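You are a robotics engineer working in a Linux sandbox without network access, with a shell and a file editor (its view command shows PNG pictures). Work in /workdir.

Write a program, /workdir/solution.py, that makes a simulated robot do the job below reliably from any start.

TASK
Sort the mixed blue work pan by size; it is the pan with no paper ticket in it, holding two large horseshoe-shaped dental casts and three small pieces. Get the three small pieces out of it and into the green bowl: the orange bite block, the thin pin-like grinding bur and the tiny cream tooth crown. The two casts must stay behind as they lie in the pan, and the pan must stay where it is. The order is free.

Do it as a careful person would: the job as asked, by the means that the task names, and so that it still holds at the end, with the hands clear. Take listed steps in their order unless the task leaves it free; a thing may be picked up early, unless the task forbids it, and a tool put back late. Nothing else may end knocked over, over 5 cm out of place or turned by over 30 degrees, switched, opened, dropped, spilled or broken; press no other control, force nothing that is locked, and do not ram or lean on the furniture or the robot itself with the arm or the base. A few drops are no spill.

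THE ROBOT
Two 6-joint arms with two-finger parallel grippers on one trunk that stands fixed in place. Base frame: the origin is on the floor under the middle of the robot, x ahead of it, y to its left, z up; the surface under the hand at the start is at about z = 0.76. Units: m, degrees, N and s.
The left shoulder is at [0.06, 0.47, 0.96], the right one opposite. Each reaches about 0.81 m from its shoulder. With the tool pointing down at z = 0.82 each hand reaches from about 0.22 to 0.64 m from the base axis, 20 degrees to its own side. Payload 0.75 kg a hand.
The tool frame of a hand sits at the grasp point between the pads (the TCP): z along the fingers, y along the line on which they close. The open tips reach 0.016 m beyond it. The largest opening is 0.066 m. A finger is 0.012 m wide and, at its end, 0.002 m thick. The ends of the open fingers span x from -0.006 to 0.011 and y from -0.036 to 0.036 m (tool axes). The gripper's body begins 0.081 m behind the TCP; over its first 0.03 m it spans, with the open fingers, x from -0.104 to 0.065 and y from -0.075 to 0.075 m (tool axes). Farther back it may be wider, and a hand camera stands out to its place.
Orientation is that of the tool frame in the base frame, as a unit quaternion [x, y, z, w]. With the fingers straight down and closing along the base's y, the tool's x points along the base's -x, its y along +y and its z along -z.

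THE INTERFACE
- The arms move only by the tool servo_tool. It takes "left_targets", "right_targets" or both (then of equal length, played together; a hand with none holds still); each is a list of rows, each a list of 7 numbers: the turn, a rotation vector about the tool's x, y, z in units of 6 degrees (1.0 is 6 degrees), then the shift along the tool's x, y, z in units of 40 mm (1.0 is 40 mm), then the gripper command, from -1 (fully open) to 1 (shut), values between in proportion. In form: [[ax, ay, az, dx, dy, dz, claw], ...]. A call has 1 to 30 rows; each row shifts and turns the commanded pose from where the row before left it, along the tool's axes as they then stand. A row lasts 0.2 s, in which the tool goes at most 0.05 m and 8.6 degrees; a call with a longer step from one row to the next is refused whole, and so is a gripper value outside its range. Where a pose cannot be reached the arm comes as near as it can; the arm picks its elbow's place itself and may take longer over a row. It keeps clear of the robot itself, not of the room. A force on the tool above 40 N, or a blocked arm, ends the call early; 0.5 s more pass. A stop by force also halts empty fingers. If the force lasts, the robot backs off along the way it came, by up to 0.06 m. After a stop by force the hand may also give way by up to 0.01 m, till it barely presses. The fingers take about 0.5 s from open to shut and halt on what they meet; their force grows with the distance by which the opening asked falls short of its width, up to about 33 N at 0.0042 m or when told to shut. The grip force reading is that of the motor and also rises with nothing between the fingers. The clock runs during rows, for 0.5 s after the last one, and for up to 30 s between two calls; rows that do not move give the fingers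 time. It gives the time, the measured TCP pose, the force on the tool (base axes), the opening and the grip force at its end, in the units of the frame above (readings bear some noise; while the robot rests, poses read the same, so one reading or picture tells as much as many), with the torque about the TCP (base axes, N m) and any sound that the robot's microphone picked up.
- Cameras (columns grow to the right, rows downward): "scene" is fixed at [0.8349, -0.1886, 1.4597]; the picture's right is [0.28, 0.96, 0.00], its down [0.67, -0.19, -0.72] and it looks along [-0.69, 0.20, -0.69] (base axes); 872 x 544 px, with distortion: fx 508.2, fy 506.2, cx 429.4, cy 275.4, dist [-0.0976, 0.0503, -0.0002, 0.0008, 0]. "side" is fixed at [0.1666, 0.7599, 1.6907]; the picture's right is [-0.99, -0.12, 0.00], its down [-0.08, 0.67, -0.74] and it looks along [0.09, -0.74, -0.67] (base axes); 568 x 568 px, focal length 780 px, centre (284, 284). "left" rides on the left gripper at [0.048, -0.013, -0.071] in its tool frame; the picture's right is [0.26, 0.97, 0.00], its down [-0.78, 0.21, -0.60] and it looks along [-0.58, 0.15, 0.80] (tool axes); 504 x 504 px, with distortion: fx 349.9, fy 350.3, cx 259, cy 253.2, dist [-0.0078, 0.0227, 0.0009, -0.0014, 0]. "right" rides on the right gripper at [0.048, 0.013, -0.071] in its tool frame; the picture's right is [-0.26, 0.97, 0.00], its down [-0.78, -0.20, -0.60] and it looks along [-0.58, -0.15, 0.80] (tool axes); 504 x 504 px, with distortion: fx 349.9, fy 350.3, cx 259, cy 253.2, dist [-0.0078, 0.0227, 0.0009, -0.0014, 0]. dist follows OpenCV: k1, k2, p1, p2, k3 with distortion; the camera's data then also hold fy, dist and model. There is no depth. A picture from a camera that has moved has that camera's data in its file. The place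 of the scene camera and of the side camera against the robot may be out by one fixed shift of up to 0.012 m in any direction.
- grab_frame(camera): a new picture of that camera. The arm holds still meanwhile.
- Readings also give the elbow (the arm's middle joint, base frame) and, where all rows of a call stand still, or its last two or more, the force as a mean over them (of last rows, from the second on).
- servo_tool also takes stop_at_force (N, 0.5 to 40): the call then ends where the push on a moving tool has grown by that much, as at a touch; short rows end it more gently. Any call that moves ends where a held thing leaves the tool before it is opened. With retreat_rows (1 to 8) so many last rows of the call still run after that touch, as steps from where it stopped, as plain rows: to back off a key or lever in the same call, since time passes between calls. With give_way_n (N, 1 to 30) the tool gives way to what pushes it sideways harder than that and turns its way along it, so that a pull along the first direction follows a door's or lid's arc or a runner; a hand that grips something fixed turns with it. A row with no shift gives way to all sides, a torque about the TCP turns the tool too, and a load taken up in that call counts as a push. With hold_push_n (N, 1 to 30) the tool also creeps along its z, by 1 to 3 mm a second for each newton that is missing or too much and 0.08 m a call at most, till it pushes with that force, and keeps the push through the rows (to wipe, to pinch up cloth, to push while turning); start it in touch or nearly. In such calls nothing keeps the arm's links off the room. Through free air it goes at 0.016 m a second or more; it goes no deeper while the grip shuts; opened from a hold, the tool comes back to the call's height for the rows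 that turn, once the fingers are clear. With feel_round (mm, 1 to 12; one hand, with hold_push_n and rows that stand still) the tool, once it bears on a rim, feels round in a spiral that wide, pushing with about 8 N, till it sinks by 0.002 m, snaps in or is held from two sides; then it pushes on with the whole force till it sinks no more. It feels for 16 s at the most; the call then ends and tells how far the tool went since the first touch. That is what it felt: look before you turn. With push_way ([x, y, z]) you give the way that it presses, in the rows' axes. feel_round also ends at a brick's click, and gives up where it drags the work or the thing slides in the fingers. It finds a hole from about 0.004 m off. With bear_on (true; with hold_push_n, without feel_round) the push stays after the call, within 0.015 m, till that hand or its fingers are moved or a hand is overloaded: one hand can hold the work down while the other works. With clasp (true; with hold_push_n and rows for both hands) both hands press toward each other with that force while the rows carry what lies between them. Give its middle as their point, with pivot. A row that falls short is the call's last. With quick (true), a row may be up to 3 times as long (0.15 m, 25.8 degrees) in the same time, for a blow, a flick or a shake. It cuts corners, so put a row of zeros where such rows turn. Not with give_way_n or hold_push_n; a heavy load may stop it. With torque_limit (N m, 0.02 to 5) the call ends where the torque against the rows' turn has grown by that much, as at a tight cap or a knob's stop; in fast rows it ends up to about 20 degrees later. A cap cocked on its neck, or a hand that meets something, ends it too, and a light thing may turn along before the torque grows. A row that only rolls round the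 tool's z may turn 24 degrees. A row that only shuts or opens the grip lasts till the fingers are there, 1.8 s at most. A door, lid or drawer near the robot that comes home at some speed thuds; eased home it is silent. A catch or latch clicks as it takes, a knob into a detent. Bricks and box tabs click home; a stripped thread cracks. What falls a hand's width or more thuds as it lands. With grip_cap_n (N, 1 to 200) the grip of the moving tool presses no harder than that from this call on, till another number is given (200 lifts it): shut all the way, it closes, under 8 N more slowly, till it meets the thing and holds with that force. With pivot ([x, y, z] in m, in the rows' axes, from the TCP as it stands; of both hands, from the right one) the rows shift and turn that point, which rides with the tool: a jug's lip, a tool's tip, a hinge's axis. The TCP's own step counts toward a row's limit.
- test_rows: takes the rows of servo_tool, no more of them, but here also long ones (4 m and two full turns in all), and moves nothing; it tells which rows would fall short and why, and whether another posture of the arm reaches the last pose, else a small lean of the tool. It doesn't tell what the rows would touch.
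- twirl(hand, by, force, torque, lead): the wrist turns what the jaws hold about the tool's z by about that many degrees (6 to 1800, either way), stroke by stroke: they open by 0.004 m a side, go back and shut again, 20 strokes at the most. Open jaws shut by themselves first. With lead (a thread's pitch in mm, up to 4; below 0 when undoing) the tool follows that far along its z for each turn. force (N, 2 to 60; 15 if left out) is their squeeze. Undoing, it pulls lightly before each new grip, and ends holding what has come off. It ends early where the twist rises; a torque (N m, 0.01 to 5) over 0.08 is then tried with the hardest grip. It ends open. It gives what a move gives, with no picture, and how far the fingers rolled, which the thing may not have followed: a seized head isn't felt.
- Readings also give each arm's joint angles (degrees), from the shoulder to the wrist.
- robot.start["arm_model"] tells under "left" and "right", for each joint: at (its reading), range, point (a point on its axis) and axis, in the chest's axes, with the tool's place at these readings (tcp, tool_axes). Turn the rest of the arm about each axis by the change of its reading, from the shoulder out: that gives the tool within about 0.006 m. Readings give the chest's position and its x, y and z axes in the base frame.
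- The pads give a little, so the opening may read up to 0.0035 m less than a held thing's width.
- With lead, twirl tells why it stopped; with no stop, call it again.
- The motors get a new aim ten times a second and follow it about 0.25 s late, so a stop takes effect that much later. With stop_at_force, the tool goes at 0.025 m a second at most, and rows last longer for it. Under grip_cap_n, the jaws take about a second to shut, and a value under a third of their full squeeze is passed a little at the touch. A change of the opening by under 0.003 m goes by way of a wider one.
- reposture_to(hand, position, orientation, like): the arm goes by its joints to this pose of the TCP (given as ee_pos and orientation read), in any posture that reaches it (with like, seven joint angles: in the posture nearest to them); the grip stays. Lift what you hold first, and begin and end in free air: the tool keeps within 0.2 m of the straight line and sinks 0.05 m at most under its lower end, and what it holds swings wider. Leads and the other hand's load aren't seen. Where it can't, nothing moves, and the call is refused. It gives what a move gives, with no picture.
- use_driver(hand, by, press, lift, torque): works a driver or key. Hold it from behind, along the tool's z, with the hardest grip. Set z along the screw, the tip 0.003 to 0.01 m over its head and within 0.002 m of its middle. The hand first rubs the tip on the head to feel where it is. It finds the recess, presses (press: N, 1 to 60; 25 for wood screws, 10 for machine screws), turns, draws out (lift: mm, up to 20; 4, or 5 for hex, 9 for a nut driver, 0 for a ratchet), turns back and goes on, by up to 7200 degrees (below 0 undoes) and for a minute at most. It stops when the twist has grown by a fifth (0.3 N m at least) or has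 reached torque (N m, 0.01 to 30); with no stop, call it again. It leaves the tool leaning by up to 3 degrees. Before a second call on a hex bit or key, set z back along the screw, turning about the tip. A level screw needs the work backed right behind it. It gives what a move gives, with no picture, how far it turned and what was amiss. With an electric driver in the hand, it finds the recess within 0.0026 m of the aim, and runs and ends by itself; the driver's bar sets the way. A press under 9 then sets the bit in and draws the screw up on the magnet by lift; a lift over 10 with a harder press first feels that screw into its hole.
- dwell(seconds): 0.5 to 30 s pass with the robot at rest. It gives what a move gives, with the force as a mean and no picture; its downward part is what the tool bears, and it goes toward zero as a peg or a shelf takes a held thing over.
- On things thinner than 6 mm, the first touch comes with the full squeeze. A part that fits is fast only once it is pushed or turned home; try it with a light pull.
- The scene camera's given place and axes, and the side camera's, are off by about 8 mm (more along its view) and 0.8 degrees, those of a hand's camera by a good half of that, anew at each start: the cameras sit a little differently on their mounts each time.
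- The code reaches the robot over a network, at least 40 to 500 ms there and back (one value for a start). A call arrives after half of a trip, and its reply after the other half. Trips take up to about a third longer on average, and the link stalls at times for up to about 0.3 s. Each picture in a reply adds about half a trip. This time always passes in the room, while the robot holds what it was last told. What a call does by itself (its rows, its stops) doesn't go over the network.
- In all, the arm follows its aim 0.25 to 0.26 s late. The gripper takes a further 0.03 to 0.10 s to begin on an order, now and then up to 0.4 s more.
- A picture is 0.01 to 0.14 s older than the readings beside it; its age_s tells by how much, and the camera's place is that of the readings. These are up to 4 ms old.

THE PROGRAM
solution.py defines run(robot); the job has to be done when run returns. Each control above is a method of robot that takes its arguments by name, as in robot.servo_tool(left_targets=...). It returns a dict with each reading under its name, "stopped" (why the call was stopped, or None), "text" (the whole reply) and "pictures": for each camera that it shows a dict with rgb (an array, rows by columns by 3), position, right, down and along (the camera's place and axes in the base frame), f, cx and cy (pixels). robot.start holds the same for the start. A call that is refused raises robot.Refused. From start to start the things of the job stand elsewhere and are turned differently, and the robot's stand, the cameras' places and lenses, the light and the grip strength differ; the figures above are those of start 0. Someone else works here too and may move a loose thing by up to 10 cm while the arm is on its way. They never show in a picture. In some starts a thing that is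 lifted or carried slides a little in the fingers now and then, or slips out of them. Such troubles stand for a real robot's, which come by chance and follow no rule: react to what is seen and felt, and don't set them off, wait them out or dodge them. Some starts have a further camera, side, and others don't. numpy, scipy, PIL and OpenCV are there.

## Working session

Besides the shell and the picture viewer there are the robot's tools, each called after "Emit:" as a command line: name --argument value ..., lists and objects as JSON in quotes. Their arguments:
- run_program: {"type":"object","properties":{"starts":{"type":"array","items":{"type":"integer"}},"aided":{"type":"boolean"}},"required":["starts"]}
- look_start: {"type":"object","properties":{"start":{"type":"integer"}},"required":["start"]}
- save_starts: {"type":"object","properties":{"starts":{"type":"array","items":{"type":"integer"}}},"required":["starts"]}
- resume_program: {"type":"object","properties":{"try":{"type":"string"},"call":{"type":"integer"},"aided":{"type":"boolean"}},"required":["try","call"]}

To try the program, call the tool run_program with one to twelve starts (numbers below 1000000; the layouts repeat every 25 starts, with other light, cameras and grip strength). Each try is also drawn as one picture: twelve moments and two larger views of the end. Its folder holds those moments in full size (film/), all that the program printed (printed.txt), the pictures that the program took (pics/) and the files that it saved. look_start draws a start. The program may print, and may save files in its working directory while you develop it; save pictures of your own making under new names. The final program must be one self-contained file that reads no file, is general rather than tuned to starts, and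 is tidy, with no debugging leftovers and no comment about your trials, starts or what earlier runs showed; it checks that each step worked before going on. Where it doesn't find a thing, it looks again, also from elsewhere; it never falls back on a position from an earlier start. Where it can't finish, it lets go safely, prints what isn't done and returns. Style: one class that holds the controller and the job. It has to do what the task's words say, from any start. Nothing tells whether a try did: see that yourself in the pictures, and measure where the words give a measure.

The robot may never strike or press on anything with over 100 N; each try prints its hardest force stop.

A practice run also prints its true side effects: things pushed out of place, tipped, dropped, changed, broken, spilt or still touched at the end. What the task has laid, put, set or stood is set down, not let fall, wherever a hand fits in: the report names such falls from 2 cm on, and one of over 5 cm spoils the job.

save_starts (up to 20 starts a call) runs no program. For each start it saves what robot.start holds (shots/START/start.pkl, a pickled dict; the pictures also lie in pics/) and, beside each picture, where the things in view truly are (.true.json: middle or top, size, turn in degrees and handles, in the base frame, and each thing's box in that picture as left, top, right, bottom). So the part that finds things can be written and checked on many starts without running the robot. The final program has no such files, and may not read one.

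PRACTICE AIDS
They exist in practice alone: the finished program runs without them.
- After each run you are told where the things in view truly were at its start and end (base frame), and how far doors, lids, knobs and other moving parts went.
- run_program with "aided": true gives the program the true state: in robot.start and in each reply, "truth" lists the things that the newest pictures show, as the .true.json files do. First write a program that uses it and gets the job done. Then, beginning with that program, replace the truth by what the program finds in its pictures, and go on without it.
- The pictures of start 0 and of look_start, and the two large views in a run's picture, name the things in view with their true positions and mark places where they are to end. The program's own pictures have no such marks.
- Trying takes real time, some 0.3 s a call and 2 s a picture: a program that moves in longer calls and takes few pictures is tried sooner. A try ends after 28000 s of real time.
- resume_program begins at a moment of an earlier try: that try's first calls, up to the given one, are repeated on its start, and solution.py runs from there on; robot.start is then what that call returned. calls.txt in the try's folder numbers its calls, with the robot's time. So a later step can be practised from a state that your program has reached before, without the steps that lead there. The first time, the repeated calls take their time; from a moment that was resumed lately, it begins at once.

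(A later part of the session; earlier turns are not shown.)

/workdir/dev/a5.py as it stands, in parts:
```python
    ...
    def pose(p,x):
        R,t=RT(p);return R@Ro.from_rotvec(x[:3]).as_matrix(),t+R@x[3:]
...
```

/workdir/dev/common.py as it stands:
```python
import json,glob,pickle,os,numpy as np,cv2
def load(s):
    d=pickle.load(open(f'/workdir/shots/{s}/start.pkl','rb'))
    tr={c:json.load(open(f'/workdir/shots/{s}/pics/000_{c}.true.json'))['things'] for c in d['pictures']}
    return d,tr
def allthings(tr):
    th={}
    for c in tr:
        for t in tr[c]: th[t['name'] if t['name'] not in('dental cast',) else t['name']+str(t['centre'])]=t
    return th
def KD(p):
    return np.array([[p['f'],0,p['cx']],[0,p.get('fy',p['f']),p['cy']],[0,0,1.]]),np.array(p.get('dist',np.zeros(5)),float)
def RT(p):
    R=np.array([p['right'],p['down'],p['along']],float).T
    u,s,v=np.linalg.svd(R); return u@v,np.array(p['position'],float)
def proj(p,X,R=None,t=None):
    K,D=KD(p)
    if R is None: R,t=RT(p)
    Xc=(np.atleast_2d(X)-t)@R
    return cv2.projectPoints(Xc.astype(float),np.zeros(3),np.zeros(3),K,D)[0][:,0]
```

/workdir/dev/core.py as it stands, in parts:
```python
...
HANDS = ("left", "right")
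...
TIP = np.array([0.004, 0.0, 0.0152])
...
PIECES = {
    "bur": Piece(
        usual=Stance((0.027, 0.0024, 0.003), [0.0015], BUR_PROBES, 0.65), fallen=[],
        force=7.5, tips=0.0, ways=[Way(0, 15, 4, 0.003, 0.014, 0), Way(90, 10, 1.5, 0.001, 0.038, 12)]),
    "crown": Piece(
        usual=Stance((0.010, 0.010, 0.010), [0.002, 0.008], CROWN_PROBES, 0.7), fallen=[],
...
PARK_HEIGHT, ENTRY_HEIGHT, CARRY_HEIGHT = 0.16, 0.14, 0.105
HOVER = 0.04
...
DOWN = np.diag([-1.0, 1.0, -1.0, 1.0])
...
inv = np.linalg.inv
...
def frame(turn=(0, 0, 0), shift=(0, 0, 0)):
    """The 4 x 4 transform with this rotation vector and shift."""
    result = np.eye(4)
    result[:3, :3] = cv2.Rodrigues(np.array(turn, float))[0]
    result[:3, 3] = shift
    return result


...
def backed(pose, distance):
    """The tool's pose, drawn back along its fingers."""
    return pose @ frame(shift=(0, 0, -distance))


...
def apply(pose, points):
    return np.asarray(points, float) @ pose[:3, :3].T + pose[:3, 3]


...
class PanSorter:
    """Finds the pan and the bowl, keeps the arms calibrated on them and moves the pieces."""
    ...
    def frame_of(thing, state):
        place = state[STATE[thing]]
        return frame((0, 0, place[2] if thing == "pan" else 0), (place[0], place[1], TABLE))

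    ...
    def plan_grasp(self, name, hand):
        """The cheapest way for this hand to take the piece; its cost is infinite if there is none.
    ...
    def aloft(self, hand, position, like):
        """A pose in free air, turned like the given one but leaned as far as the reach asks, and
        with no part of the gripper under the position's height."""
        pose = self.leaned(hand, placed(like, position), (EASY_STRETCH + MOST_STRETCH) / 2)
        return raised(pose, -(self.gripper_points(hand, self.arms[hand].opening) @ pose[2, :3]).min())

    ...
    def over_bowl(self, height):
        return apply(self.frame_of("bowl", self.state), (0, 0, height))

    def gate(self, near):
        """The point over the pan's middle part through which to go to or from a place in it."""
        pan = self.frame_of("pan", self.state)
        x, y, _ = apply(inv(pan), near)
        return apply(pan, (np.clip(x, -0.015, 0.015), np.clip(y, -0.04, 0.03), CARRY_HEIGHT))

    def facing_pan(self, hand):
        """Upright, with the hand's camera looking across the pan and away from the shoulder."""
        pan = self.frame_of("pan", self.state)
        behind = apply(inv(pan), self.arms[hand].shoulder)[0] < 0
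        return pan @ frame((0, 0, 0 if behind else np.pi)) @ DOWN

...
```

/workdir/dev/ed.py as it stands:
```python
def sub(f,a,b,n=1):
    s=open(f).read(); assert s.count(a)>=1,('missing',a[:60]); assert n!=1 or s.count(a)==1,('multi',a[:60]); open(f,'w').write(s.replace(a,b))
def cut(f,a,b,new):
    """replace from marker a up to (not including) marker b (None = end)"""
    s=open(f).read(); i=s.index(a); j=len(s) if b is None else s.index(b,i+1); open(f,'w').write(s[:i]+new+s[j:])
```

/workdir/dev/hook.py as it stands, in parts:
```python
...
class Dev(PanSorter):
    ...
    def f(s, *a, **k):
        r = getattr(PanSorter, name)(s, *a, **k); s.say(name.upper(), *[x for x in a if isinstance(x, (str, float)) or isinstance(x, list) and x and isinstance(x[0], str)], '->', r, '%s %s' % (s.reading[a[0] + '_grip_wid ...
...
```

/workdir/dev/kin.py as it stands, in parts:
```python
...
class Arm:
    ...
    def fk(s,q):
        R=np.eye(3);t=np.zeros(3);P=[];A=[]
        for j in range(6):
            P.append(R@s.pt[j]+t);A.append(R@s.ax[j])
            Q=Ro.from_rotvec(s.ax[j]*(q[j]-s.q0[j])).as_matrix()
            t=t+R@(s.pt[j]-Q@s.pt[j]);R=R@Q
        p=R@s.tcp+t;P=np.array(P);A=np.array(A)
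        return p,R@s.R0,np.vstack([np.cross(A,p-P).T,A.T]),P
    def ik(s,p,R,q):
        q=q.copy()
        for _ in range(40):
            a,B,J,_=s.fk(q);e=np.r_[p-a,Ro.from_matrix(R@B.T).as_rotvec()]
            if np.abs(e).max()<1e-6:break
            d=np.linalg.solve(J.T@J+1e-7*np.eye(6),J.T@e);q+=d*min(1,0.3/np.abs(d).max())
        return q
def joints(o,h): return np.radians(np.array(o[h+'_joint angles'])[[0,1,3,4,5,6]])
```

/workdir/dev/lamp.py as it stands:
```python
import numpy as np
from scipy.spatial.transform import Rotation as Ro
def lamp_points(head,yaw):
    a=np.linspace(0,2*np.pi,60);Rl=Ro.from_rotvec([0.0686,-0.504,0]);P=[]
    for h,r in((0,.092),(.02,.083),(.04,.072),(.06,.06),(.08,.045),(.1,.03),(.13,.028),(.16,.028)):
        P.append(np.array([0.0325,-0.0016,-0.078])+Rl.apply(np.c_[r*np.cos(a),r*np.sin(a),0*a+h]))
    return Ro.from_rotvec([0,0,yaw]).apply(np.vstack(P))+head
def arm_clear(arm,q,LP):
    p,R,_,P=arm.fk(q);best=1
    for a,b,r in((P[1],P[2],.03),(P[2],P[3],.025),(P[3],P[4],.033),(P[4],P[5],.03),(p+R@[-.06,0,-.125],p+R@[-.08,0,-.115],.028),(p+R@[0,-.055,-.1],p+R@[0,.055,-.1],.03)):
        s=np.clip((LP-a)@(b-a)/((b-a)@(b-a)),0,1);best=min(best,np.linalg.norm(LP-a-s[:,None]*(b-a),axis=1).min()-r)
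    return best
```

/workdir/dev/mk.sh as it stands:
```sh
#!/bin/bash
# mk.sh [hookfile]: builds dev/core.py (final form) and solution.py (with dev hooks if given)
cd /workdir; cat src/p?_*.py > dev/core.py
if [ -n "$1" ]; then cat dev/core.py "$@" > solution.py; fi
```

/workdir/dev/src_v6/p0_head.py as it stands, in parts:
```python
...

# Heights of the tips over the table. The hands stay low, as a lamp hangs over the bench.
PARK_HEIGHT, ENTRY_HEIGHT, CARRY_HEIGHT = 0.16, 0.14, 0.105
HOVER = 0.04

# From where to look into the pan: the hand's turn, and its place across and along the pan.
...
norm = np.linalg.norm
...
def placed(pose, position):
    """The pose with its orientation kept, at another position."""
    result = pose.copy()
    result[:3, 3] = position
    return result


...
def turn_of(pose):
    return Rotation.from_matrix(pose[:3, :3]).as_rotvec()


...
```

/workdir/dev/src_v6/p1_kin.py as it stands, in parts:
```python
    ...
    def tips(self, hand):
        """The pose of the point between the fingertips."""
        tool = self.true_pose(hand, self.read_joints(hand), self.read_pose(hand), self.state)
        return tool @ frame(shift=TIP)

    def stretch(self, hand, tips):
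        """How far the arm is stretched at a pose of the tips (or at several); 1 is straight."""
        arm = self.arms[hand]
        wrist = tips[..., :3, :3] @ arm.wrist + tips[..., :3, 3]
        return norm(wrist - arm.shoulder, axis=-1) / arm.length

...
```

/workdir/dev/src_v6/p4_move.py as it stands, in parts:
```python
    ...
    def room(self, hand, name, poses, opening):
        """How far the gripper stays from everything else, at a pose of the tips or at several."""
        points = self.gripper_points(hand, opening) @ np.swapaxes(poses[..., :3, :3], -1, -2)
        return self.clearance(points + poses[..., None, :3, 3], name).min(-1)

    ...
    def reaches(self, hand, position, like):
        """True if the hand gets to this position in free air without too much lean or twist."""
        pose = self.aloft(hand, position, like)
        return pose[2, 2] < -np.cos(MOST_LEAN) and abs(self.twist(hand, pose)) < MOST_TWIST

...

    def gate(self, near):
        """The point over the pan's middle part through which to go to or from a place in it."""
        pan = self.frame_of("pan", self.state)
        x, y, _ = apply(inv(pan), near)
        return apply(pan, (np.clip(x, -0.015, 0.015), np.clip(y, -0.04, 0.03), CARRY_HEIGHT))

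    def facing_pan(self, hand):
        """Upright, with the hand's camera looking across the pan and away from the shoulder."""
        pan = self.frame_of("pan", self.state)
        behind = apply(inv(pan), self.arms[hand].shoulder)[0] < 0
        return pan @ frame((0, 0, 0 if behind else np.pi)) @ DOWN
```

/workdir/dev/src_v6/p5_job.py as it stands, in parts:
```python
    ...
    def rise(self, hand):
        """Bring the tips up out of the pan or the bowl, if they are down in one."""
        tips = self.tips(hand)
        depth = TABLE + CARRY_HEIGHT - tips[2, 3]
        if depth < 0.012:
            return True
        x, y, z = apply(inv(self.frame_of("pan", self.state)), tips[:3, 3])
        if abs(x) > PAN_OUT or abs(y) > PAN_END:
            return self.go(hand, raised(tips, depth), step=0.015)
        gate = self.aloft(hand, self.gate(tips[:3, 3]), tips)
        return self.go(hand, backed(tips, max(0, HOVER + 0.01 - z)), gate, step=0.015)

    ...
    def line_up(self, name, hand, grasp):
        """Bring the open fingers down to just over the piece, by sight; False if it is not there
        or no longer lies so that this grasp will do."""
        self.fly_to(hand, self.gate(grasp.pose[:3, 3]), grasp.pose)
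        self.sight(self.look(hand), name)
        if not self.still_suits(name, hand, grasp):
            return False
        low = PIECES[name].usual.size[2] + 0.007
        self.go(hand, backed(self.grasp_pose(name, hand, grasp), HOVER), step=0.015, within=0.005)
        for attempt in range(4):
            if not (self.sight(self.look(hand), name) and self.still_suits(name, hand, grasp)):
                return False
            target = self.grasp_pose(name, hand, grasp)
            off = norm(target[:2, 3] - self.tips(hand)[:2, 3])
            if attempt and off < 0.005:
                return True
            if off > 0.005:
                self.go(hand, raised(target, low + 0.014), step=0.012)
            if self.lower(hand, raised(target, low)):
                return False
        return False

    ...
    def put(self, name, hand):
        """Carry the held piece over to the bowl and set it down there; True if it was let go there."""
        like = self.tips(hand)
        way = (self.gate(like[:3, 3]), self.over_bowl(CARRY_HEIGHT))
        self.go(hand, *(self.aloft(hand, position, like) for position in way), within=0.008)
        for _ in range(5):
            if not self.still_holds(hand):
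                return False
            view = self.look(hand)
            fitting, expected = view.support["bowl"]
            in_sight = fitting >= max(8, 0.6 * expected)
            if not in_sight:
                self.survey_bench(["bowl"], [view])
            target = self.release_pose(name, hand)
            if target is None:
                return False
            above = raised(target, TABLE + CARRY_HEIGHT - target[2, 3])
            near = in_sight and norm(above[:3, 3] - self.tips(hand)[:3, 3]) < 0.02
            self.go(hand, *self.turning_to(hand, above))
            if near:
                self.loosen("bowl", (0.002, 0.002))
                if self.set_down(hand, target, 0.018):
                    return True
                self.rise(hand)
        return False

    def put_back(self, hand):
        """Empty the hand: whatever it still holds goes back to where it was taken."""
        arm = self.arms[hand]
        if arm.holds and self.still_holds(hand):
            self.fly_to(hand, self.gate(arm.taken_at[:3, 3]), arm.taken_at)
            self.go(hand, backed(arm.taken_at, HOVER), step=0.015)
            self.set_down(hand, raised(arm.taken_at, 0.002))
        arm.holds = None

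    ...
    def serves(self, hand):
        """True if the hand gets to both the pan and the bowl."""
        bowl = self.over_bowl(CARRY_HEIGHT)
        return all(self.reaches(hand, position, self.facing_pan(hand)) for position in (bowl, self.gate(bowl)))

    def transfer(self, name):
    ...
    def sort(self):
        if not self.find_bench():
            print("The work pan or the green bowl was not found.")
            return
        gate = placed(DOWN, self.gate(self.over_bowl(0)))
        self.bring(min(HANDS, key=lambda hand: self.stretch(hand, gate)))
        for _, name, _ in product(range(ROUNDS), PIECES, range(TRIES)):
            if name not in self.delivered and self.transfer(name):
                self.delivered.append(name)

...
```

```bash
cd /workdir; cat dev/hook.py; grep -n "" runs/020_start61/trace.txt | sed -n 1,400p | grep -n -E "^[0-9]+:(1[5-7][0-9])" | cut -c1-260 | head -50; head -5 runs/020_start61/trace.txt
```

```text
# ======== development hooks (not in the final program) ========
import pickle, time, traceback
USE_TRUTH = False; NSHOW = 9
np.set_printoptions(precision=1, suppress=True, linewidth=200, floatmode='fixed', sign=' ')
class Spy:
    def __init__(s, r): s.r = r; s.start = r.start; s.Refused = r.Refused; s.log = []; s.truth = {}; s.job = None; s.note(r.start); s.lines = []
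    def note(s, o):
        for t in o.get('truth') or []: s.truth[t['name']] = t
    def __getattr__(s, name):
        def call(**kw):
            o = getattr(s.r, name)(**kw); s.note(o); j = s.job
            e = {k: v for k, v in o.items() if k != 'pictures'}
            if o.get('pictures'): e['pictures'] = {c: dict(p, rgb=cv2.imencode('.png', p['rgb'])[1]) for c, p in o['pictures'].items()}
            s.log.append(dict(call=name, kw=kw, o=e, stack=[f.name for f in traceback.extract_stack() if hasattr(PanSorter, f.name)], state=j.state.copy(), cov=j.covariance.copy(), holds={h: a.holds for h, a in j.arms.items()}, delivered=list(j.delivered)))
            if o.get('stopped'): j.say('STOP', o['stopped'][:160])
            if 'sound' in o.get('text', '').lower(): j.say('SOUND', [l for l in o['text'].split('\n') if 'sound' in l.lower()])
            return o
        return call
NAMES = {'bite block': 'bite block', 'bur': 'grinding bur', 'crown': 'porcelain crown'}
class Dev(PanSorter):
    def say(s, *a): s.robot.lines.append(f"{len(s.robot.log):3d} {s.reading['time_s']:5.1f} " + ' '.join(map(str, a)))
    def true_spot(s, name):
        T = s.robot.truth
        if NAMES[name] not in T or 'blue work pan' not in T: return None
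        P = T['blue work pan']; Tp = frame((0, 0, np.radians(P['yaw'])), (*P['centre'][:2], TABLE)); t = T[NAMES[name]]
        return SimpleNamespace(place=apply(inv(Tp), t['centre'])[:2], angle=np.radians(t['yaw'] - P['yaw'] + (90 if name == 'bur' else 0)), whole=True, z=t['centre'][2])
    def move(s, hand, *targets, **kw):
        r = super().move(hand, *targets, **kw); a = s.arms[hand]; t = s.tips(hand)
        s.say('  mv', hand[0], s.robot.log[-1]['stack'][-4:-1][0] if 0 else '/'.join(n for n in s.robot.log[-1]['stack'] if n not in ('run', 'sort', 'transfer', 'move', 'send')), 'z%.1f' % ((t[2, 3] - TABLE) * 1e3), 'err', (t[:3, 3] - targets[-1][:3, 3]) * 1e3, 'rot%.1f' % np.degrees(norm(turn_of(inv(t) @ targets[-1]))), 'F', np.round(s.reading[hand + '_ft_force']).astype(int), 'w', s.reading[hand + '_grip_width'])
        s.robot.log[-1].update(target=targets[-1], band=a.band.copy(), slack=a.slack.copy())
        return r
    def creep(s, hand, sideways, down, slack):
        t0 = s.tips(hand); r = super().creep(hand, sideways, down, slack); t = s.tips(hand)
        s.say('  cr', hand[0], 'z%.1f' % ((t[2, 3] - TABLE) * 1e3), 'ask', np.r_[sideways, -down] * 1e3, 'got', (t[:3, 3] - t0[:3, 3]) * 1e3, 'F', np.round(s.reading[hand + '_ft_force']).astype(int), 'w', s.reading[hand + '_grip_width'])
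        return r
    def look(s, hand):
        v = super().look(hand); s.say('  look', {k: (int(a), b) for k, (a, b) in v.support.items()}); 
        [e for e in s.robot.log if e['kw'].get('camera') == hand][-1].update(after=s.state.copy(), reading={k: x for k, x in s.reading.items() if k != 'pictures'})
        return v
    def locate(s, thing, views):
        old = s.state[STATE[thing]].copy(); t0 = time.process_time(); r = super().locate(thing, views)
        if old.any(): s.say('  locate', thing, r, (s.state[STATE[thing]] - old) * 1e3, 'cpu %.1f' % (time.process_time() - t0))
        if old.any() and (s.state[STATE[thing]] != old).any(): s.say('MOVED False', thing, (s.state[STATE[thing]] - old) * 1e3)
        return r
    def sight(s, view, name):
        r = super().sight(view, name); t = s.true_spot(name)
        s.say('  sight', name, r, r and s.spots[name].place * 1e3, r and 'm%.2f h%.0f' % (s.spots[name].margin + s.spots[name].stance.sure, s.spots[name].stance.size[2] * 1e3), 'err', r and t and (s.spots[name].place - t.place) * 1e3)
        if USE_TRUTH and t and (not r or norm(s.spots[name].place - t.place) > .006) and abs(t.place[0]) < PAN_IN:
            s.say('TRUTH USED', name); s.spots[name] = t; r = True
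        return r
    def plan_grasp(s, name, hand):
        g = super().plan_grasp(name, hand)
        if g.cost < 1e9: s.say('  plan', name, hand, g.opening, g.slide, Rotation.from_matrix(g.pose[:3, :3] @ DOWN[:3, :3]).as_euler('ZYX', degrees=True).round(), 'cost %.1f room %.0f st %.3f' % (g.cost, s.room(hand, name, g.pose, g.opening) * 1e3, s.stretch(hand, g.pose)))
        return g
def traced(name):
    def f(s, *a, **k):
        r = getattr(PanSorter, name)(s, *a, **k); s.say(name.upper(), *[x for x in a if isinstance(x, (str, float)) or isinstance(x, list) and x and isinstance(x[0], str)], '->', r, '%s %s' % (s.reading[a[0] + '_grip_width'], s.reading[a[0] + '_grip_force']) if name == 'grip' else ''); return r
    setattr(Dev, name, f)
for _n in ('survey_bench', 'put_back', 'find_bench', 'pick', 'put', 'in_bowl', 'line_up', 'search_pan', 'lower', 'grip', 'bring'): traced(_n)
def run(robot):
    spy = Spy(robot); job = Dev(spy); spy.job = job
    try: job.run()
    except Exception: print(traceback.format_exc()[-900:])
    finally:
        open('trace.txt', 'w').write('\n'.join(spy.lines) + '\n')
        start = dict(robot.start, pictures={c: dict(p, rgb=cv2.imencode('.png', p['rgb'])[1]) for c, p in robot.start['pictures'].items()})
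        pickle.dump(dict(start=start, log=spy.log), open('log.pkl', 'wb'))
        print('t', job.reading['time_s'], 'calls', len(spy.log), [l[10:70] for l in spy.lines if 'False' in l and l[10] != ' ' and 'LOWER' not in l or 'STOP' in l or 'TRUTH' in l or 'SOUND' in l if 'PICK' not in l][:NSHOW])
213:213:150 339.2   cr l z14.3 ask [-0.5  0.7 -9.6] got [-0.0 -0.2 -9.7] F [-5  6  4] w 0.0462
214:214:151 340.2   cr l z11.3 ask [-0.5  0.8 -3.8] got [ 0.2  0.3 -3.0] F [ 0  1  5] w 0.0462
215:215:152 341.2   cr l z8.3 ask [-0.6  0.6 -2.0] got [-0.6  1.1 -3.1] F [-9 10  3] w 0.0462
216:216:153 342.3   cr l z6.5 ask [-0.2 -0.2 -1.5] got [-0.7  0.7 -1.8] F [-8  9  4] w 0.0462
217:217:153 342.3 LOWER left 0.0 -> False 
218:218:154 344.9 GRIP left -> None 0.0258 16.3
219:219:155 346.7   mv l pick/go z43.0 err [-0.3  1.5 -2.9] rot0.6 F [-4  2 -9] w 0.0258
220:220:155 346.7 PICK bite block left -> True 
221:221:158 352.5 FAKESLIP False [-14.7  22.8  71.5]
222:222:159 355.1   mv l put/go z106.9 err [ 0.1 -0.1  1.2] rot0.3 F [ 12 -16  -1] w 0.0
223:223:159 355.1 PUT bite block left -> False 
224:224:159 355.1 PUT_BACK left -> None 
225:225:161 355.1   locate pan True [ 0.0  0.0  0.0] cpu 0.9
226:226:161 355.1 SURVEY_BENCH ['pan'] -> True 
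227:227:162 360.0   mv l search_pan/fly_to/go z103.6 err [-1.1  0.1 -1.4] rot0.3 F [-14  19  -2] w 0.0656
228:228:163 360.0   look {'pan': (42, 48), 'bowl': (13, 13)}
229:229:163 360.0   sight bite block True [-45.2  24.0] m0.76 h12 err [-0.2 -0.0]
230:230:163 360.0 SEARCH_PAN left bite block -> True 
231:231:163 360.0   plan bite block left 0.046 0.005 [-130.0  -35.0   -4.0] cost 10.4 room 7 st 0.831
232:232:164 371.4   mv l pick/line_up/fly_to/go z108.5 err [-1.0  0.5 -0.8] rot0.2 F [-21  13   0] w 0.0463
233:233:165 371.4   look {'pan': (58, 58), 'bowl': (0, 0)}
234:234:165 371.4   sight bite block True [-45.2  26.1] m0.62 h12 err [-0.2  2.1]
235:235:166 377.1   mv l pick/line_up/go z40.7 err [ 0.0 -0.4  0.1] rot0.2 F [ 5 -3  5] w 0.0463
236:236:167 377.1   look {'pan': (46, 46), 'bowl': (6, 8)}
237:237:167 377.1   sight bite block True [-44.5  27.5] m0.91 h12 err [ 0.5  3.5]
238:238:168 382.3   mv l pick/line_up/go z40.2 err [-0.0  0.1 -0.6] rot0.3 F [ 19 -12  -6] w 0.0463
239:239:169 383.4   cr l z33.7 ask [ 0.0 -0.1 -6.8] got [-0.6 -0.1 -6.6] F [-14  11   3] w 0.0463
240:240:170 384.4   cr l z30.1 ask [ 0.4 -0.0 -2.9] got [ 1.6 -1.2 -3.6] F [-4  4  4] w 0.0463
241:241:171 385.4   cr l z29.8 ask [-0.7  0.8 -1.5] got [ 0.3  0.1 -0.3] F [-4  5  4] w 0.0463
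242:242:172 386.4   cr l z29.2 ask [-0.9  0.7 -1.5] got [-0.2  0.3 -0.6] F [-2  1  3] w 0.0463
243:243:173 387.4   cr l z27.6 ask [-0.0  0.0 -1.5] got [-0.6  0.2 -1.6] F [-1  0  5] w 0.0463
244:244:174 388.4   cr l z25.2 ask [-0.4  0.3 -0.7] got [-0.8  0.5 -2.4] F [-8  5  4] w 0.0463
245:245:174 388.4 LOWER left -> False 
246:246:175 388.4   look {'pan': (46, 46), 'bowl': (0, 7)}
247:247:175 388.4   sight bite block True [-44.6  29.0] m0.89 h12 err [ 0.4  5.0]
248:248:175 388.4 LINE_UP bite block left -> True 
249:249:176 393.8   cr l z16.0 ask [ 0.1  0.0 -9.2] got [-1.3  0.7 -9.2] F [-10   9   6] w 0.0463
250:250:177 394.8   cr l z13.6 ask [ 1.0 -0.4 -3.7] got [ 2.9 -1.2 -2.4] F [-3  3  6] w 0.0463
251:251:178 395.8   cr l z11.4 ask [-1.0  0.4 -2.2] got [-0.7 -0.1 -2.2] F [-3  3  4] w 0.0463
252:252:179 396.8   cr l z8.3 ask [-0.5  0.5 -1.5] got [-0.8  0.5 -3.1] F [-8  5  4] w 0.0463
253:253:179 396.8 LOWER left 0.0 -> False 
  1   2.9   mv l find_bench/park/go z160.2 err [-1.4 -1.5  0.2] rot0.6 F [-1 -2  7] w 0.0659
  2   5.2   mv l find_bench/park/go z166.1 err [ 1.8 -3.0  6.1] rot1.5 F [ 10 -10  -1] w 0.0659
  3   7.9   mv r find_bench/park/go z163.2 err [-1.9  0.6  3.2] rot0.5 F [ 1  2  7] w 0.0659
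  4  11.1   mv r find_bench/park/go z165.3 err [-1.2  2.2  5.3] rot2.0 F [  9  10   0] w 0.0659
  6  11.1 SURVEY_BENCH ['pan', 'bowl'] -> True 
```

```bash
cd /workdir; export OMP_NUM_THREADS=1; cat dev/kin.py | head -50; cat > dev/lamp3.py <<'E'
import sys,pickle; sys.path.insert(0,'dev')
import numpy as np
from common import load,allthings
from kin import Arm,joints
from lamp import *
np.set_printoptions(precision=3,suppress=True)
run=sys.argv[1]; call=int(sys.argv[2])
d=pickle.load(open(f'runs/{run}/log.pkl','rb')); st=int(run.split('start')[1])%25
th=allthings(load(st)[1]); LP=lamp_points(np.array(th['lamp head']['centre']),np.radians(th['blue work pan']['yaw']))
print(th['lamp head'],LP.min(0),LP.max(0))
A=Arm(d['start'],'left'); qq=joints(d['log'][call-2]['o'],'left'); p,R,_,_=A.fk(qq)
for k,r in enumerate(d['log'][call-1]['kw']['left_targets']):
    p=p+R@(np.array(r[3:6])*.04); R=R@Ro.from_rotvec(np.radians(6*np.array(r[:3]))).as_matrix()
    qq=A.ik(p,R,qq); P=A.fk(qq)[3]
    if k%3==2:
        out=[]
        for a,b,r in((P[1],P[2],.03),(P[2],P[3],.025),(P[3],P[4],.033),(P[4],P[5],.03),(p+R@[-.06,0,-.125],p+R@[-.08,0,-.115],.028),(p+R@[0,-.055,-.1],p+R@[0,.055,-.1],.03)):
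            s=np.clip((LP-a)@(b-a)/((b-a)@(b-a)),0,1);out.append(round(1e3*(np.linalg.norm(LP-a-s[:,None]*(b-a),axis=1).min()-r)))
        print(k,out,'elbow',P[2],'wrist',P[4],'p',p)
E
python dev/lamp3.py 020_start61 164
```

```text
import numpy as np
from scipy.spatial.transform import Rotation as Ro
class Arm:
    def __init__(s,start,h):
        m=start['arm_model'][h]; k=[0,1,3,4,5,6]; c=np.array(start['chest position'])
        s.q0=np.radians(np.array(m['at'])[k]); s.pt=np.array(m['point'])[k]+c; s.ax=np.array(m['axis'])[k]; s.ax/=np.linalg.norm(s.ax,axis=1)[:,None]
        s.tcp=np.array(m['tcp'])+c; s.R0=Ro.from_matrix(np.array(m['tool_axes']).T).as_matrix()
    def fk(s,q):
        R=np.eye(3);t=np.zeros(3);P=[];A=[]
        for j in range(6):
            P.append(R@s.pt[j]+t);A.append(R@s.ax[j])
            Q=Ro.from_rotvec(s.ax[j]*(q[j]-s.q0[j])).as_matrix()
            t=t+R@(s.pt[j]-Q@s.pt[j]);R=R@Q
        p=R@s.tcp+t;P=np.array(P);A=np.array(A)
        return p,R@s.R0,np.vstack([np.cross(A,p-P).T,A.T]),P
    def ik(s,p,R,q):
        q=q.copy()
        for _ in range(40):
            a,B,J,_=s.fk(q);e=np.r_[p-a,Ro.from_matrix(R@B.T).as_rotvec()]
            if np.abs(e).max()<1e-6:break
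            d=np.linalg.solve(J.T@J+1e-7*np.eye(6),J.T@e);q+=d*min(1,0.3/np.abs(d).max())
        return q
def joints(o,h): return np.radians(np.array(o[h+'_joint angles'])[[0,1,3,4,5,6]])
{'name': 'lamp head', 'centre': [0.423, 0.24, 1.257], 'handles': [[0.4, 0.232, 1.287]], 'moves': 'turns', 'axis': [-0.97, 0.23, 0.0], 'pivot': [0.476, 0.299, 1.273], 'now': -0.0, 'shut_open': [0.0, 35.0], 'box': [0, 0, 52, 191]} [0.354 0.147 1.134] [0.536 0.33  1.332]Traceback (most recent call last):
  File "/workdir/dev/lamp3.py", line 11, in <module>
    A=Arm(d['start'],'left'); qq=joints(d['log'][call-2]['o'],'left'); p,R,_,_=A.fk(qq)
                                 ~~~~~~^^^^^^^^^^^^^^^^^^^^^^^^^^^^^^
  File "/workdir/dev/kin.py", line 23, in joints
    def joints(o,h): return np.radians(np.array(o[h+'_joint angles'])[[0,1,3,4,5,6]])
                                                ~^^^^^^^^^^^^^^^^^^^
KeyError: 'left_joint angles'
```

```bash
cd /workdir; export OMP_NUM_THREADS=1; sed -i "s/d\['log'\]\[call-2\]\['o'\]/[e for e in d['log'][:call-1] if e['call']=='servo_tool'][-1]['o']/" dev/lamp3.py; python dev/lamp3.py 020_start61 164
```

```text
{'name': 'lamp head', 'centre': [0.423, 0.24, 1.257], 'handles': [[0.4, 0.232, 1.287]], 'moves': 'turns', 'axis': [-0.97, 0.23, 0.0], 'pivot': [0.476, 0.299, 1.273], 'now': -0.0, 'shut_open': [0.0, 35.0], 'box': [0, 0, 52, 191]} [0.354 0.147 1.134] [0.536 0.33  1.332]
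2 [150, 72, 64, 100, 159, 145] elbow [0.198 0.288 1.164] wrist [0.372 0.058 1.082] p [0.362 0.056 0.883]
5 [147, 68, 60, 97, 170, 147] elbow [0.2   0.289 1.163] wrist [0.377 0.06  1.083] p [0.367 0.057 0.883]
8 [146, 64, 56, 94, 179, 153] elbow [0.202 0.29  1.162] wrist [0.382 0.062 1.084] p [0.372 0.059 0.884]
11 [153, 50, 41, 68, 158, 140] elbow [0.198 0.304 1.177] wrist [0.385 0.082 1.101] p [0.375 0.061 0.902]
14 [151, 20, 9, 39, 135, 134] elbow [0.206 0.323 1.185] wrist [0.408 0.12  1.095] p [0.382 0.065 0.905]
17 [128, 7, 2, 61, 128, 136] elbow [0.231 0.326 1.169] wrist [0.446 0.145 1.067] p [0.39  0.069 0.891]
20 [105, 11, 28, 93, 115, 138] elbow [0.256 0.328 1.147] wrist [0.486 0.161 1.049] p [0.398 0.074 0.892]
```

```bash
cd /workdir; cat dev/cover3.py; echo ----; cat dev/t_plan.py; echo ---; cat dev/lamp2.py; cat dev/common.py; cat dev/ed.py
```

```text
import sys,pickle; sys.path.insert(0,'dev')
from rep import *
out,inside=pickle.load(open('dev/cover.pkl','rb'))
cases=sorted({k[:2] for k in out}); vps=sorted({k[2] for k in out}); print(cases)
Ls=sorted({c[0] for c in cases})
def lamp(vp): return min([out[c+(vp,)][1] for c in cases if c+(vp,) in out])
def cov(sel):
    per=[np.any([out[c+(v,)][0] for v in sel if c+(v,) in out]+[inside&False],0) for c in cases]
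    return per
def score(sel):
    per=cov(sel); a=np.mean([p.sum()/inside.sum() for p in per]); b=np.mean([np.any([p for p,c in zip(per,cases) if c[0]==L],0).sum()/inside.sum() for L in Ls]); return a,b
for vp in VIEWPOINTS: print(vp,'lamp %.0f'%(lamp(vp)*1e3),[c[0]+c[1][0] for c in cases if c+(vp,) in out], np.round(score([vp]),3))
print(score(VIEWPOINTS))
for first in (VIEWPOINTS[:1],VIEWPOINTS[:2]):
    sel=list(first)
    for k in range(7):
        v=max([v for v in vps if lamp(v)>.025],key=lambda v:sum(score(sel+[v]))); sel.append(v); print(v,'lamp %.0f'%(lamp(v)*1e3),np.round(score(sel),3),[c[0]+c[1][0] for c in cases if c+(v,) in out])
    print()
ims=[np.where(inside,p*200+40,0) for p in cov(sel)]; ims0=[np.where(inside,p*200+40,0) for p in cov(VIEWPOINTS)]
cv2.imwrite('dev/m1.png',cv2.resize(np.vstack([np.hstack(ims)[::-1],np.hstack(ims0)[::-1]]).astype(np.uint8),None,fx=3,fy=3,interpolation=0))
----
import sys,time; sys.path.insert(0,'dev')
from common import load,allthings
from core import *
from kin import Arm,joints
from lamp import *
for s in (0,1,2,4,5):
    d,tr=load(s);th=allthings(tr);P=th['blue work pan'];j=PanSorter(SimpleNamespace(start=d))
    j.state[:3]=[*P['centre'][:2],np.radians(P['yaw'])];j.state[3:5]=th['green mixing bowl']['centre'][:2];LP=lamp_points(np.array(th['lamp head']['centre']),j.state[2])
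    j.spots={'bite block':SimpleNamespace(place=(0.001,0),angle=np.pi/2),'bur':SimpleNamespace(place=(-.011,.055),angle=0),'crown':SimpleNamespace(place=(0,.1),angle=0)}
    def show(tag,g):
        e=Rotation.from_matrix(g.pose[:3,:3]@DOWN[:3,:3]).as_euler('ZYX',degrees=True);arm=Arm(d,g.hand);c=[]
        for T in(g.pose,frame(shift=(0,0,.045))@g.pose):
            T=T@frame(shift=-TIP);q=arm.ik(T[:3,3],T[:3,:3],joints(d,g.hand));c.append(round(arm_clear(arm,q,LP)*1e3))
        if g.cost<100: print(s,tag.ljust(10),g.hand.ljust(5),'ypr',e.round().astype(int),'cost %.1f room %.0f stretch %.3f'%(g.cost,g.room*1e3,j.stretch(g.hand,g.pose)),'lamp',c,'q7 %.0f'%np.degrees(q[5]))
    for h in HANDS:
        for n in PIECES: show(n,j.plan_grasp(n,h))
        show('gate',SimpleNamespace(hand=h,pose=j.aloft(h,j.gate(),j.facing_pan(h)),cost=0,room=0))
---
import sys,pickle; sys.path.insert(0,'dev')
import numpy as np
from common import load,allthings
from kin import Arm,joints
from lamp import *
from scipy.spatial.transform import Rotation as Ro
np.set_printoptions(precision=3,suppress=True)
def caps(arm,q,LP):
    p,R,_,P=arm.fk(q);o=[]
    for a,b,r in((P[1],P[2],.03),(P[2],P[3],.025),(P[3],P[4],.033),(P[4],P[5],.03),(p+R@[-.06,0,-.125],p+R@[-.08,0,-.115],.028),(p+R@[0,-.055,-.1],p+R@[0,.055,-.1],.03)):
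        s=np.clip((LP-a)@(b-a)/((b-a)@(b-a)),0,1);d=np.linalg.norm(LP-a-s[:,None]*(b-a),axis=1);o.append((d.min()-r,LP[d.argmin()],s[d.argmin()]))
    return o,p,R,P
for run in sys.argv[1:]:
    d=pickle.load(open(f'runs/{run}/log.pkl','rb')); st=int(run.split('start')[1])%25
    th=allthings(load(st)[1]); LP=lamp_points(np.array(th['lamp head']['centre']),np.radians(th['blue work pan']['yaw']))
    A=Arm(d['start'],'left'); n=0
    for i,e in enumerate(d['log']):
        if e['call']!='servo_tool' or 'left_targets' not in e['kw']: continue
        o,p,R,P=caps(A,joints(e['o'],'left'),LP); k=int(np.argmin([x[0] for x in o]))
        if o[k][0]<.022 and n<14: n+=1; print(run,i+1,e['stack'][-5:-2],k,'%.0f'%(o[k][0]*1e3),'s%.2f'%o[k][2],'lamp',o[k][1],'tcp',p,'z',R[:,2],'wrist',P[4],'elbow',P[2])
import json,glob,pickle,os,numpy as np,cv2
def load(s):
    d=pickle.load(open(f'/workdir/shots/{s}/start.pkl','rb'))
    tr={c:json.load(open(f'/workdir/shots/{s}/pics/000_{c}.true.json'))['things'] for c in d['pictures']}
    return d,tr
def allthings(tr):
    th={}
    for c in tr:
        for t in tr[c]: th[t['name'] if t['name'] not in('dental cast',) else t['name']+str(t['centre'])]=t
    return th
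def KD(p):
    return np.array([[p['f'],0,p['cx']],[0,p.get('fy',p['f']),p['cy']],[0,0,1.]]),np.array(p.get('dist',np.zeros(5)),float)
def RT(p):
    R=np.array([p['right'],p['down'],p['along']],float).T
    u,s,v=np.linalg.svd(R); return u@v,np.array(p['position'],float)
def proj(p,X,R=None,t=None):
    K,D=KD(p)
    if R is None: R,t=RT(p)
    Xc=(np.atleast_2d(X)-t)@R
    return cv2.projectPoints(Xc.astype(float),np.zeros(3),np.zeros(3),K,D)[0][:,0]
def sub(f,a,b,n=1):
    s=open(f).read(); assert s.count(a)>=1,('missing',a[:60]); assert n!=1 or s.count(a)==1,('multi',a[:60]); open(f,'w').write(s.replace(a,b))
def cut(f,a,b,new):
    """replace from marker a up to (not including) marker b (None = end)"""
    s=open(f).read(); i=s.index(a); j=len(s) if b is None else s.index(b,i+1); open(f,'w').write(s[:i]+new+s[j:])
```

```bash
cd /workdir; export OMP_NUM_THREADS=1; dev/mk.sh; cat > dev/lamp4.py <<'E'
import sys,time,pickle; sys.path.insert(0,'dev')
from common import load,allthings
from core import *
from kin import Arm,joints
from lamp import *
rng=np.random.default_rng(1); res=[]
for s in map(int,sys.argv[1:]):
    d,tr=load(s);th=allthings(tr);P=th['blue work pan'];j=PanSorter(SimpleNamespace(start=d))
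    j.state[:3]=[*P['centre'][:2],np.radians(P['yaw'])];j.state[3:5]=th['green mixing bowl']['centre'][:2];LP=lamp_points(np.array(th['lamp head']['centre']),j.state[2])
    print(s,'lamp in pan',apply(inv(j.frame_of('pan',j.state)),th['lamp head']['centre']).round(3))
    for k in range(45):
        n=list(PIECES)[k%3]; m=0.02 if n!='crown' else 0.01
        j.spots={n:SimpleNamespace(place=(rng.uniform(-.074+m,.074-m),rng.uniform(-.05,.16-m)),angle=rng.uniform(0,np.pi),stance=PIECES[n].usual)}
        gs={h:j.plan_grasp(n,h) for h in HANDS}
        for h,g in gs.items():
            if not np.isfinite(g.cost): res.append((s,h,n,np.inf,np.nan,np.nan,0,gs[HANDS[h=='left']].cost)); continue
            j.arms[h].opening=g.opening; arm=Arm(d,h); c=[]
            for T in (j.aloft(h,j.gate(g.pose[:3,3]),g.pose),backed(g.pose,HOVER),j.aloft(h,j.over_bowl(CARRY_HEIGHT),g.pose)):
                T0=j.aloft(h,T[:3,3],j.facing_pan(h))@frame(shift=-TIP); q=arm.ik(T0[:3,3],T0[:3,:3],joints(d,h))
                T=T@frame(shift=-TIP);q=arm.ik(T[:3,3],T[:3,:3],q);c.append(arm_clear(arm,q,LP)*1e3)
            ly=(j.frame_of('pan',j.state)[:3,1]@-g.pose[:3,2])
            res.append((s,h,n,g.cost,min(c),np.degrees(np.arcsin(ly)),int(np.argmin(c)),gs[HANDS[h=='left']].cost))
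            if min(c)<25: print(s,h,n,np.round(j.spots[n].place,3),Rotation.from_matrix(g.pose[:3,:3]@DOWN[:3,:3]).as_euler('ZYX',degrees=True).round(),'cost %.1f other %.1f'%(g.cost,res[-1][-1]),np.round(c),'leanY %.0f'%res[-1][5])
for h in HANDS:
    R=np.array([r[3:5] for r in res if r[1]==h]); f=np.isfinite(R[:,0]); print(h,'feasible',f.mean().round(2),'cost',R[f,0].mean().round(2),'clear pct',np.percentile(R[f,1],[0,2,5,10,50]).round())
print('either',np.mean([min(r[3],r[7])<np.inf for r in res]).round(3),np.mean([min(r[3],r[7],30) for r in res]).round(2))
E
(python dev/lamp4.py 1 0 > /tmp/a.txt &  python dev/lamp4.py 4 5 2 > /tmp/b.txt; wait); cat /tmp/a.txt /tmp/b.txt
```

```text
1 lamp in pan [0.018 0.2   0.497]
1 left bur [-0.05  0.05] [-131.  -30.   -4.] cost 10.9 other 21.3 [12. 43. 57.] leanY 19
1 left bite block [-0.036  0.021] [-127.  -20.   -6.] cost 8.2 other inf [14. 47. 74.] leanY 12
1 left bite block [-0.015  0.035] [-114.  -15.   -2.] cost 1.6 other 14.7 [15. 45. 96.] leanY 13
0 lamp in pan [0.018 0.2   0.497]
left feasible 0.9 cost 7.27 clear pct [12. 14. 30. 33. 52.]
right feasible 0.8 cost 8.09 clear pct [109. 109. 114. 116. 129.]
either 0.978 4.93
4 lamp in pan [0.018 0.2   0.497]
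4 left crown [-0.056  0.078] [180. -15.   0.] cost 2.7 other 21.0 [22. 59. 93.] leanY -0
4 left crown [-0.061  0.085] [180. -20.   0.] cost 5.0 other inf [17. 59. 82.] leanY -0
4 left bite block [-0.036  0.021] [-132.  -25.   -2.] cost 8.4 other 12.4 [20. 59. 66.] leanY 17
4 left crown [-0.063  0.002] [180. -20.   9.] cost 10.8 other 9.3 [20. 78. 70.] leanY 9
4 left bite block [-0.043  0.07 ] [162. -20.   1.] cost 10.4 other inf [19. 74. 90.] leanY -5
4 left bite block [-0.015  0.035] [-114.  -15.   -2.] cost 1.6 other 7.7 [18. 55. 95.] leanY 13
5 lamp in pan [0.018 0.2   0.497]
2 lamp in pan [0.018 0.2   0.497]
left feasible 0.67 cost 6.47 clear pct [17. 19. 21. 27. 51.]
right feasible 0.91 cost 7.21 clear pct [ 65.  79.  80.  86. 128.]
either 0.993 4.11
```

```bash
cd /workdir; export OMP_NUM_THREADS=1; cat > /tmp/e.py <<'E'
import sys; sys.path.insert(0,'dev')
from ed import *
cut('src/p4_move.py','    def gate(self, near):','    def facing_pan','''    def gate(self, pose):
        """The point over the pan's middle part through which to go to or from a pose in it. The more
        the wrist leans towards the lamp, the farther from the lamp it lies."""
        pan = self.frame_of("pan", self.state)
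        local = inv(pan) @ pose
        x, y = local[:2, 3]
        farthest = 0.03 - np.clip(-0.33 * local[:2, 2] @ TOWARDS_LAMP, 0, 0.07)
        return apply(pan, (np.clip(x, -0.015, 0.015), np.clip(y, -0.04, farthest), CARRY_HEIGHT))

''')
sub('src/p0_head.py','''# Heights of the tips over the table. The hands stay low, as a lamp hangs over the bench.
PARK_HEIGHT, ENTRY_HEIGHT, CARRY_HEIGHT = 0.16, 0.14, 0.105
HOVER = 0.04
''','''# Heights of the tips over the table. The hands stay low, as a lamp hangs beyond the pan's high end.
PARK_HEIGHT, ENTRY_HEIGHT, CARRY_HEIGHT = 0.16, 0.14, 0.105
HOVER = 0.04
TOWARDS_LAMP = np.array([0.77, 0.64])
''')
f='src/p5_job.py'
sub(f,'self.gate(tips[:3, 3])','self.gate(tips)')
sub(f,'self.gate(grasp.pose[:3, 3])','self.gate(grasp.pose)')
sub(f,'self.gate(like[:3, 3])','self.gate(like)')
sub(f,'self.gate(arm.taken_at[:3, 3])','self.gate(arm.taken_at)')
sub(f,'''        bowl = self.over_bowl(CARRY_HEIGHT)
        return all(self.reaches(hand, position, self.facing_pan(hand)) for position in (bowl, self.gate(bowl)))
''','''        bowl = placed(self.facing_pan(hand), self.over_bowl(CARRY_HEIGHT))
        return all(self.reaches(hand, position, bowl) for position in (bowl[:3, 3], self.gate(bowl)))
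''')
sub(f,'gate = placed(DOWN, self.gate(self.over_bowl(0)))','gate = placed(DOWN, self.gate(placed(DOWN, self.over_bowl(0))))')
sub('dev/lamp4.py','j.gate(g.pose[:3,3])','j.gate(g.pose)')
sub('dev/lamp4.py','''            ly=''','''            G=j.aloft(h,j.gate(g.pose),g.pose); H=backed(g.pose,HOVER); rm=1
            for a in np.linspace(0,1,9):
                T=placed(G@frame(a*turn_of(inv(G)@H)),(1-a)*G[:3,3]+a*H[:3,3]); rm=min(rm,j.room(h,n,T,g.opening)); T=T@frame(shift=-TIP); q=arm.ik(T[:3,3],T[:3,:3],q); c[1]=min(c[1],arm_clear(arm,q,LP)*1e3)
            if rm<.012 or j.stretch(h,G)>.93: print('  path room',s,h,n,round(rm*1e3),'grasp room',round(1e3*j.room(h,n,g.pose,g.opening)),'stretch %.3f'%j.stretch(h,G))
            ly=''')
E
python /tmp/e.py; dev/mk.sh; (python dev/lamp4.py 1 0 > /tmp/a.txt &  python dev/lamp4.py 4 5 2 > /tmp/b.txt; wait); cat /tmp/a.txt /tmp/b.txt | cut -c1-150 | head -70
```

```text
1 lamp in pan [0.018 0.2   0.497]
  path room 1 right bite block 6 grasp room 9 stretch 0.928
  path room 1 left bur -2 grasp room 8 stretch 0.926
  path room 1 right crown 3 grasp room 10 stretch 0.872
0 lamp in pan [0.018 0.2   0.497]
  path room 0 left bite block 8 grasp room 6 stretch 0.904
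  path room 0 right bite block 12 grasp room 8 stretch 0.802
  path room 0 left bur 9 grasp room 7 stretch 0.928
  path room 0 left bite block 8 grasp room 11 stretch 0.928
  path room 0 right bite block 11 grasp room 5 stretch 0.834
  path room 0 left bur -3 grasp room 4 stretch 0.931
  path room 0 left bite block 10 grasp room 12 stretch 0.930
  path room 0 right bite block 6 grasp room 13 stretch 0.856
  path room 0 left crown 10 grasp room 8 stretch 0.928
  path room 0 right bur 9 grasp room 12 stretch 0.817
  path room 0 left bur -1 grasp room 10 stretch 0.928
left feasible 0.9 cost 7.27 clear pct [33. 39. 41. 44. 61.]
right feasible 0.8 cost 8.09 clear pct [109. 109. 114. 116. 129.]
either 0.978 4.93
4 lamp in pan [0.018 0.2   0.497]
  path room 4 right bur 8 grasp room 7 stretch 0.839
  path room 4 right bite block 12 grasp room 15 stretch 0.915
  path room 4 right bite block 8 grasp room 10 stretch 0.854
  path room 4 right bite block 9 grasp room 10 stretch 0.901
  path room 4 right crown -2 grasp room 3 stretch 0.928
  path room 4 right bite block 3 grasp room 7 stretch 0.823
  path room 4 left bite block 28 grasp room 13 stretch 0.930
  path room 4 right bite block 11 grasp room 3 stretch 0.829
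5 lamp in pan [0.018 0.2   0.497]
  path room 5 right bur 6 grasp room 10 stretch 0.896
  path room 5 right crown 7 grasp room 13 stretch 0.902
  path room 5 right bite block 12 grasp room 8 stretch 0.865
  path room 5 right bite block 6 grasp room 13 stretch 0.928
  path room 5 left bite block 21 grasp room 6 stretch 0.930
  path room 5 right bur 12 grasp room 3 stretch 0.884
  path room 5 left crown 16 grasp room 3 stretch 0.974
  path room 5 right bite block 4 grasp room 8 stretch 0.914
  path room 5 left bur 9 grasp room 6 stretch 0.928
  path room 5 right bite block 9 grasp room 2 stretch 0.914
  path room 5 right bur 6 grasp room 2 stretch 0.886
  path room 5 left bur 6 grasp room 14 stretch 0.912
  path room 5 right bite block 11 grasp room 7 stretch 0.865
2 lamp in pan [0.018 0.2   0.497]
  path room 2 right bite block 12 grasp room 8 stretch 0.485
left feasible 0.67 cost 6.47 clear pct [33. 36. 39. 40. 55.]
right feasible 0.91 cost 7.21 clear pct [ 78.  80.  81.  90. 128.]
either 0.993 4.11
```

```bash
cd /workdir; export OMP_NUM_THREADS=1; cat > dev/path1.py <<'E'
import sys,time,pickle; sys.path.insert(0,'dev')
from common import load,allthings
from core import *
rng=np.random.default_rng(1); res=[]
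for s in map(int,sys.argv[1:]):
    d,tr=load(s);th=allthings(tr);P=th['blue work pan'];j=PanSorter(SimpleNamespace(start=d))
    j.state[:3]=[*P['centre'][:2],np.radians(P['yaw'])];j.state[3:5]=th['green mixing bowl']['centre'][:2]; pan=j.frame_of('pan',j.state)
    for k in range(45):
        n=list(PIECES)[k%3]; m=0.02 if n!='crown' else 0.01
        j.spots={n:SimpleNamespace(place=(rng.uniform(-.074+m,.074-m),rng.uniform(-.05,.16-m)),angle=rng.uniform(0,np.pi),stance=PIECES[n].usual)}
        gs={h:j.plan_grasp(n,h) for h in HANDS}
        for h,g in gs.items():
            if not np.isfinite(g.cost): continue
            j.arms[h].opening=g.opening; out=[]
            x,y,_=apply(inv(pan),g.pose[:3,3]); old=apply(pan,(np.clip(x,-.015,.015),np.clip(y,-.04,.03),CARRY_HEIGHT))
            for gate in (old,j.gate(g.pose)):
                G=j.aloft(h,gate,g.pose); H=backed(g.pose,HOVER)
                out.append([round(1e3*j.room(h,n,placed(G@frame(a*turn_of(inv(G)@H)),(1-a)*G[:3,3]+a*H[:3,3]),g.opening)) for a in np.linspace(0,1,7)])
            if np.min(out)<5: print(s,h,n,np.round(j.spots[n].place,3),Rotation.from_matrix(g.pose[:3,:3]@DOWN[:3,:3]).as_euler('ZYX',degrees=True).round(),'cost %.1f/%.1f'%(g.cost,gs[HANDS[h=='left']].cost),out,'grasp',round(1e3*j.room(h,n,g.pose,g.opening)))
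E
(python dev/path1.py 1 0 > /tmp/a.txt &  python dev/path1.py 4 5 2 > /tmp/b.txt; wait); cat /tmp/a.txt /tmp/b.txt | cut -c1-190 | head -70
```

```text
1 left bur [-0.051  0.093] [-61.  30.  -6.] cost 11.1/inf [[59, 50, 44, 38, 33, 15, -2], [59, 50, 44, 38, 32, 16, -2]] grasp 8
1 right crown [0.047 0.076] [ 75. -35. -15.] cost 14.7/0.6 [[60, 51, 44, 36, 25, 13, 3], [60, 51, 44, 36, 25, 13, 3]] grasp 10
0 left bur [-0.04  -0.008] [79. 35.  6.] cost 22.4/6.0 [[32, 24, 16, 9, 2, -1, -3], [48, 39, 31, 20, 9, 0, -3]] grasp 4
0 left bur [0.042 0.01 ] [-19. -35.  -4.] cost 10.6/2.0 [[56, 45, 34, 24, 17, 7, -1], [56, 45, 34, 24, 17, 7, -1]] grasp 10
4 right crown [-0.056  0.078] [-45.  35.   3.] cost 21.0/2.7 [[50, 40, 29, 19, 8, -2, -2], [50, 40, 29, 19, 8, -2, -2]] grasp 3
4 right bite block [0.035 0.118] [ 33. -35.   5.] cost 20.1/17.6 [[51, 44, 35, 24, 13, 10, 3], [51, 44, 35, 24, 13, 10, 3]] grasp 7
5 right bite block [0.03  0.051] [ 24. -30.   1.] cost 15.1/7.4 [[54, 48, 40, 29, 18, 7, 4], [54, 48, 40, 29, 18, 7, 4]] grasp 8
```

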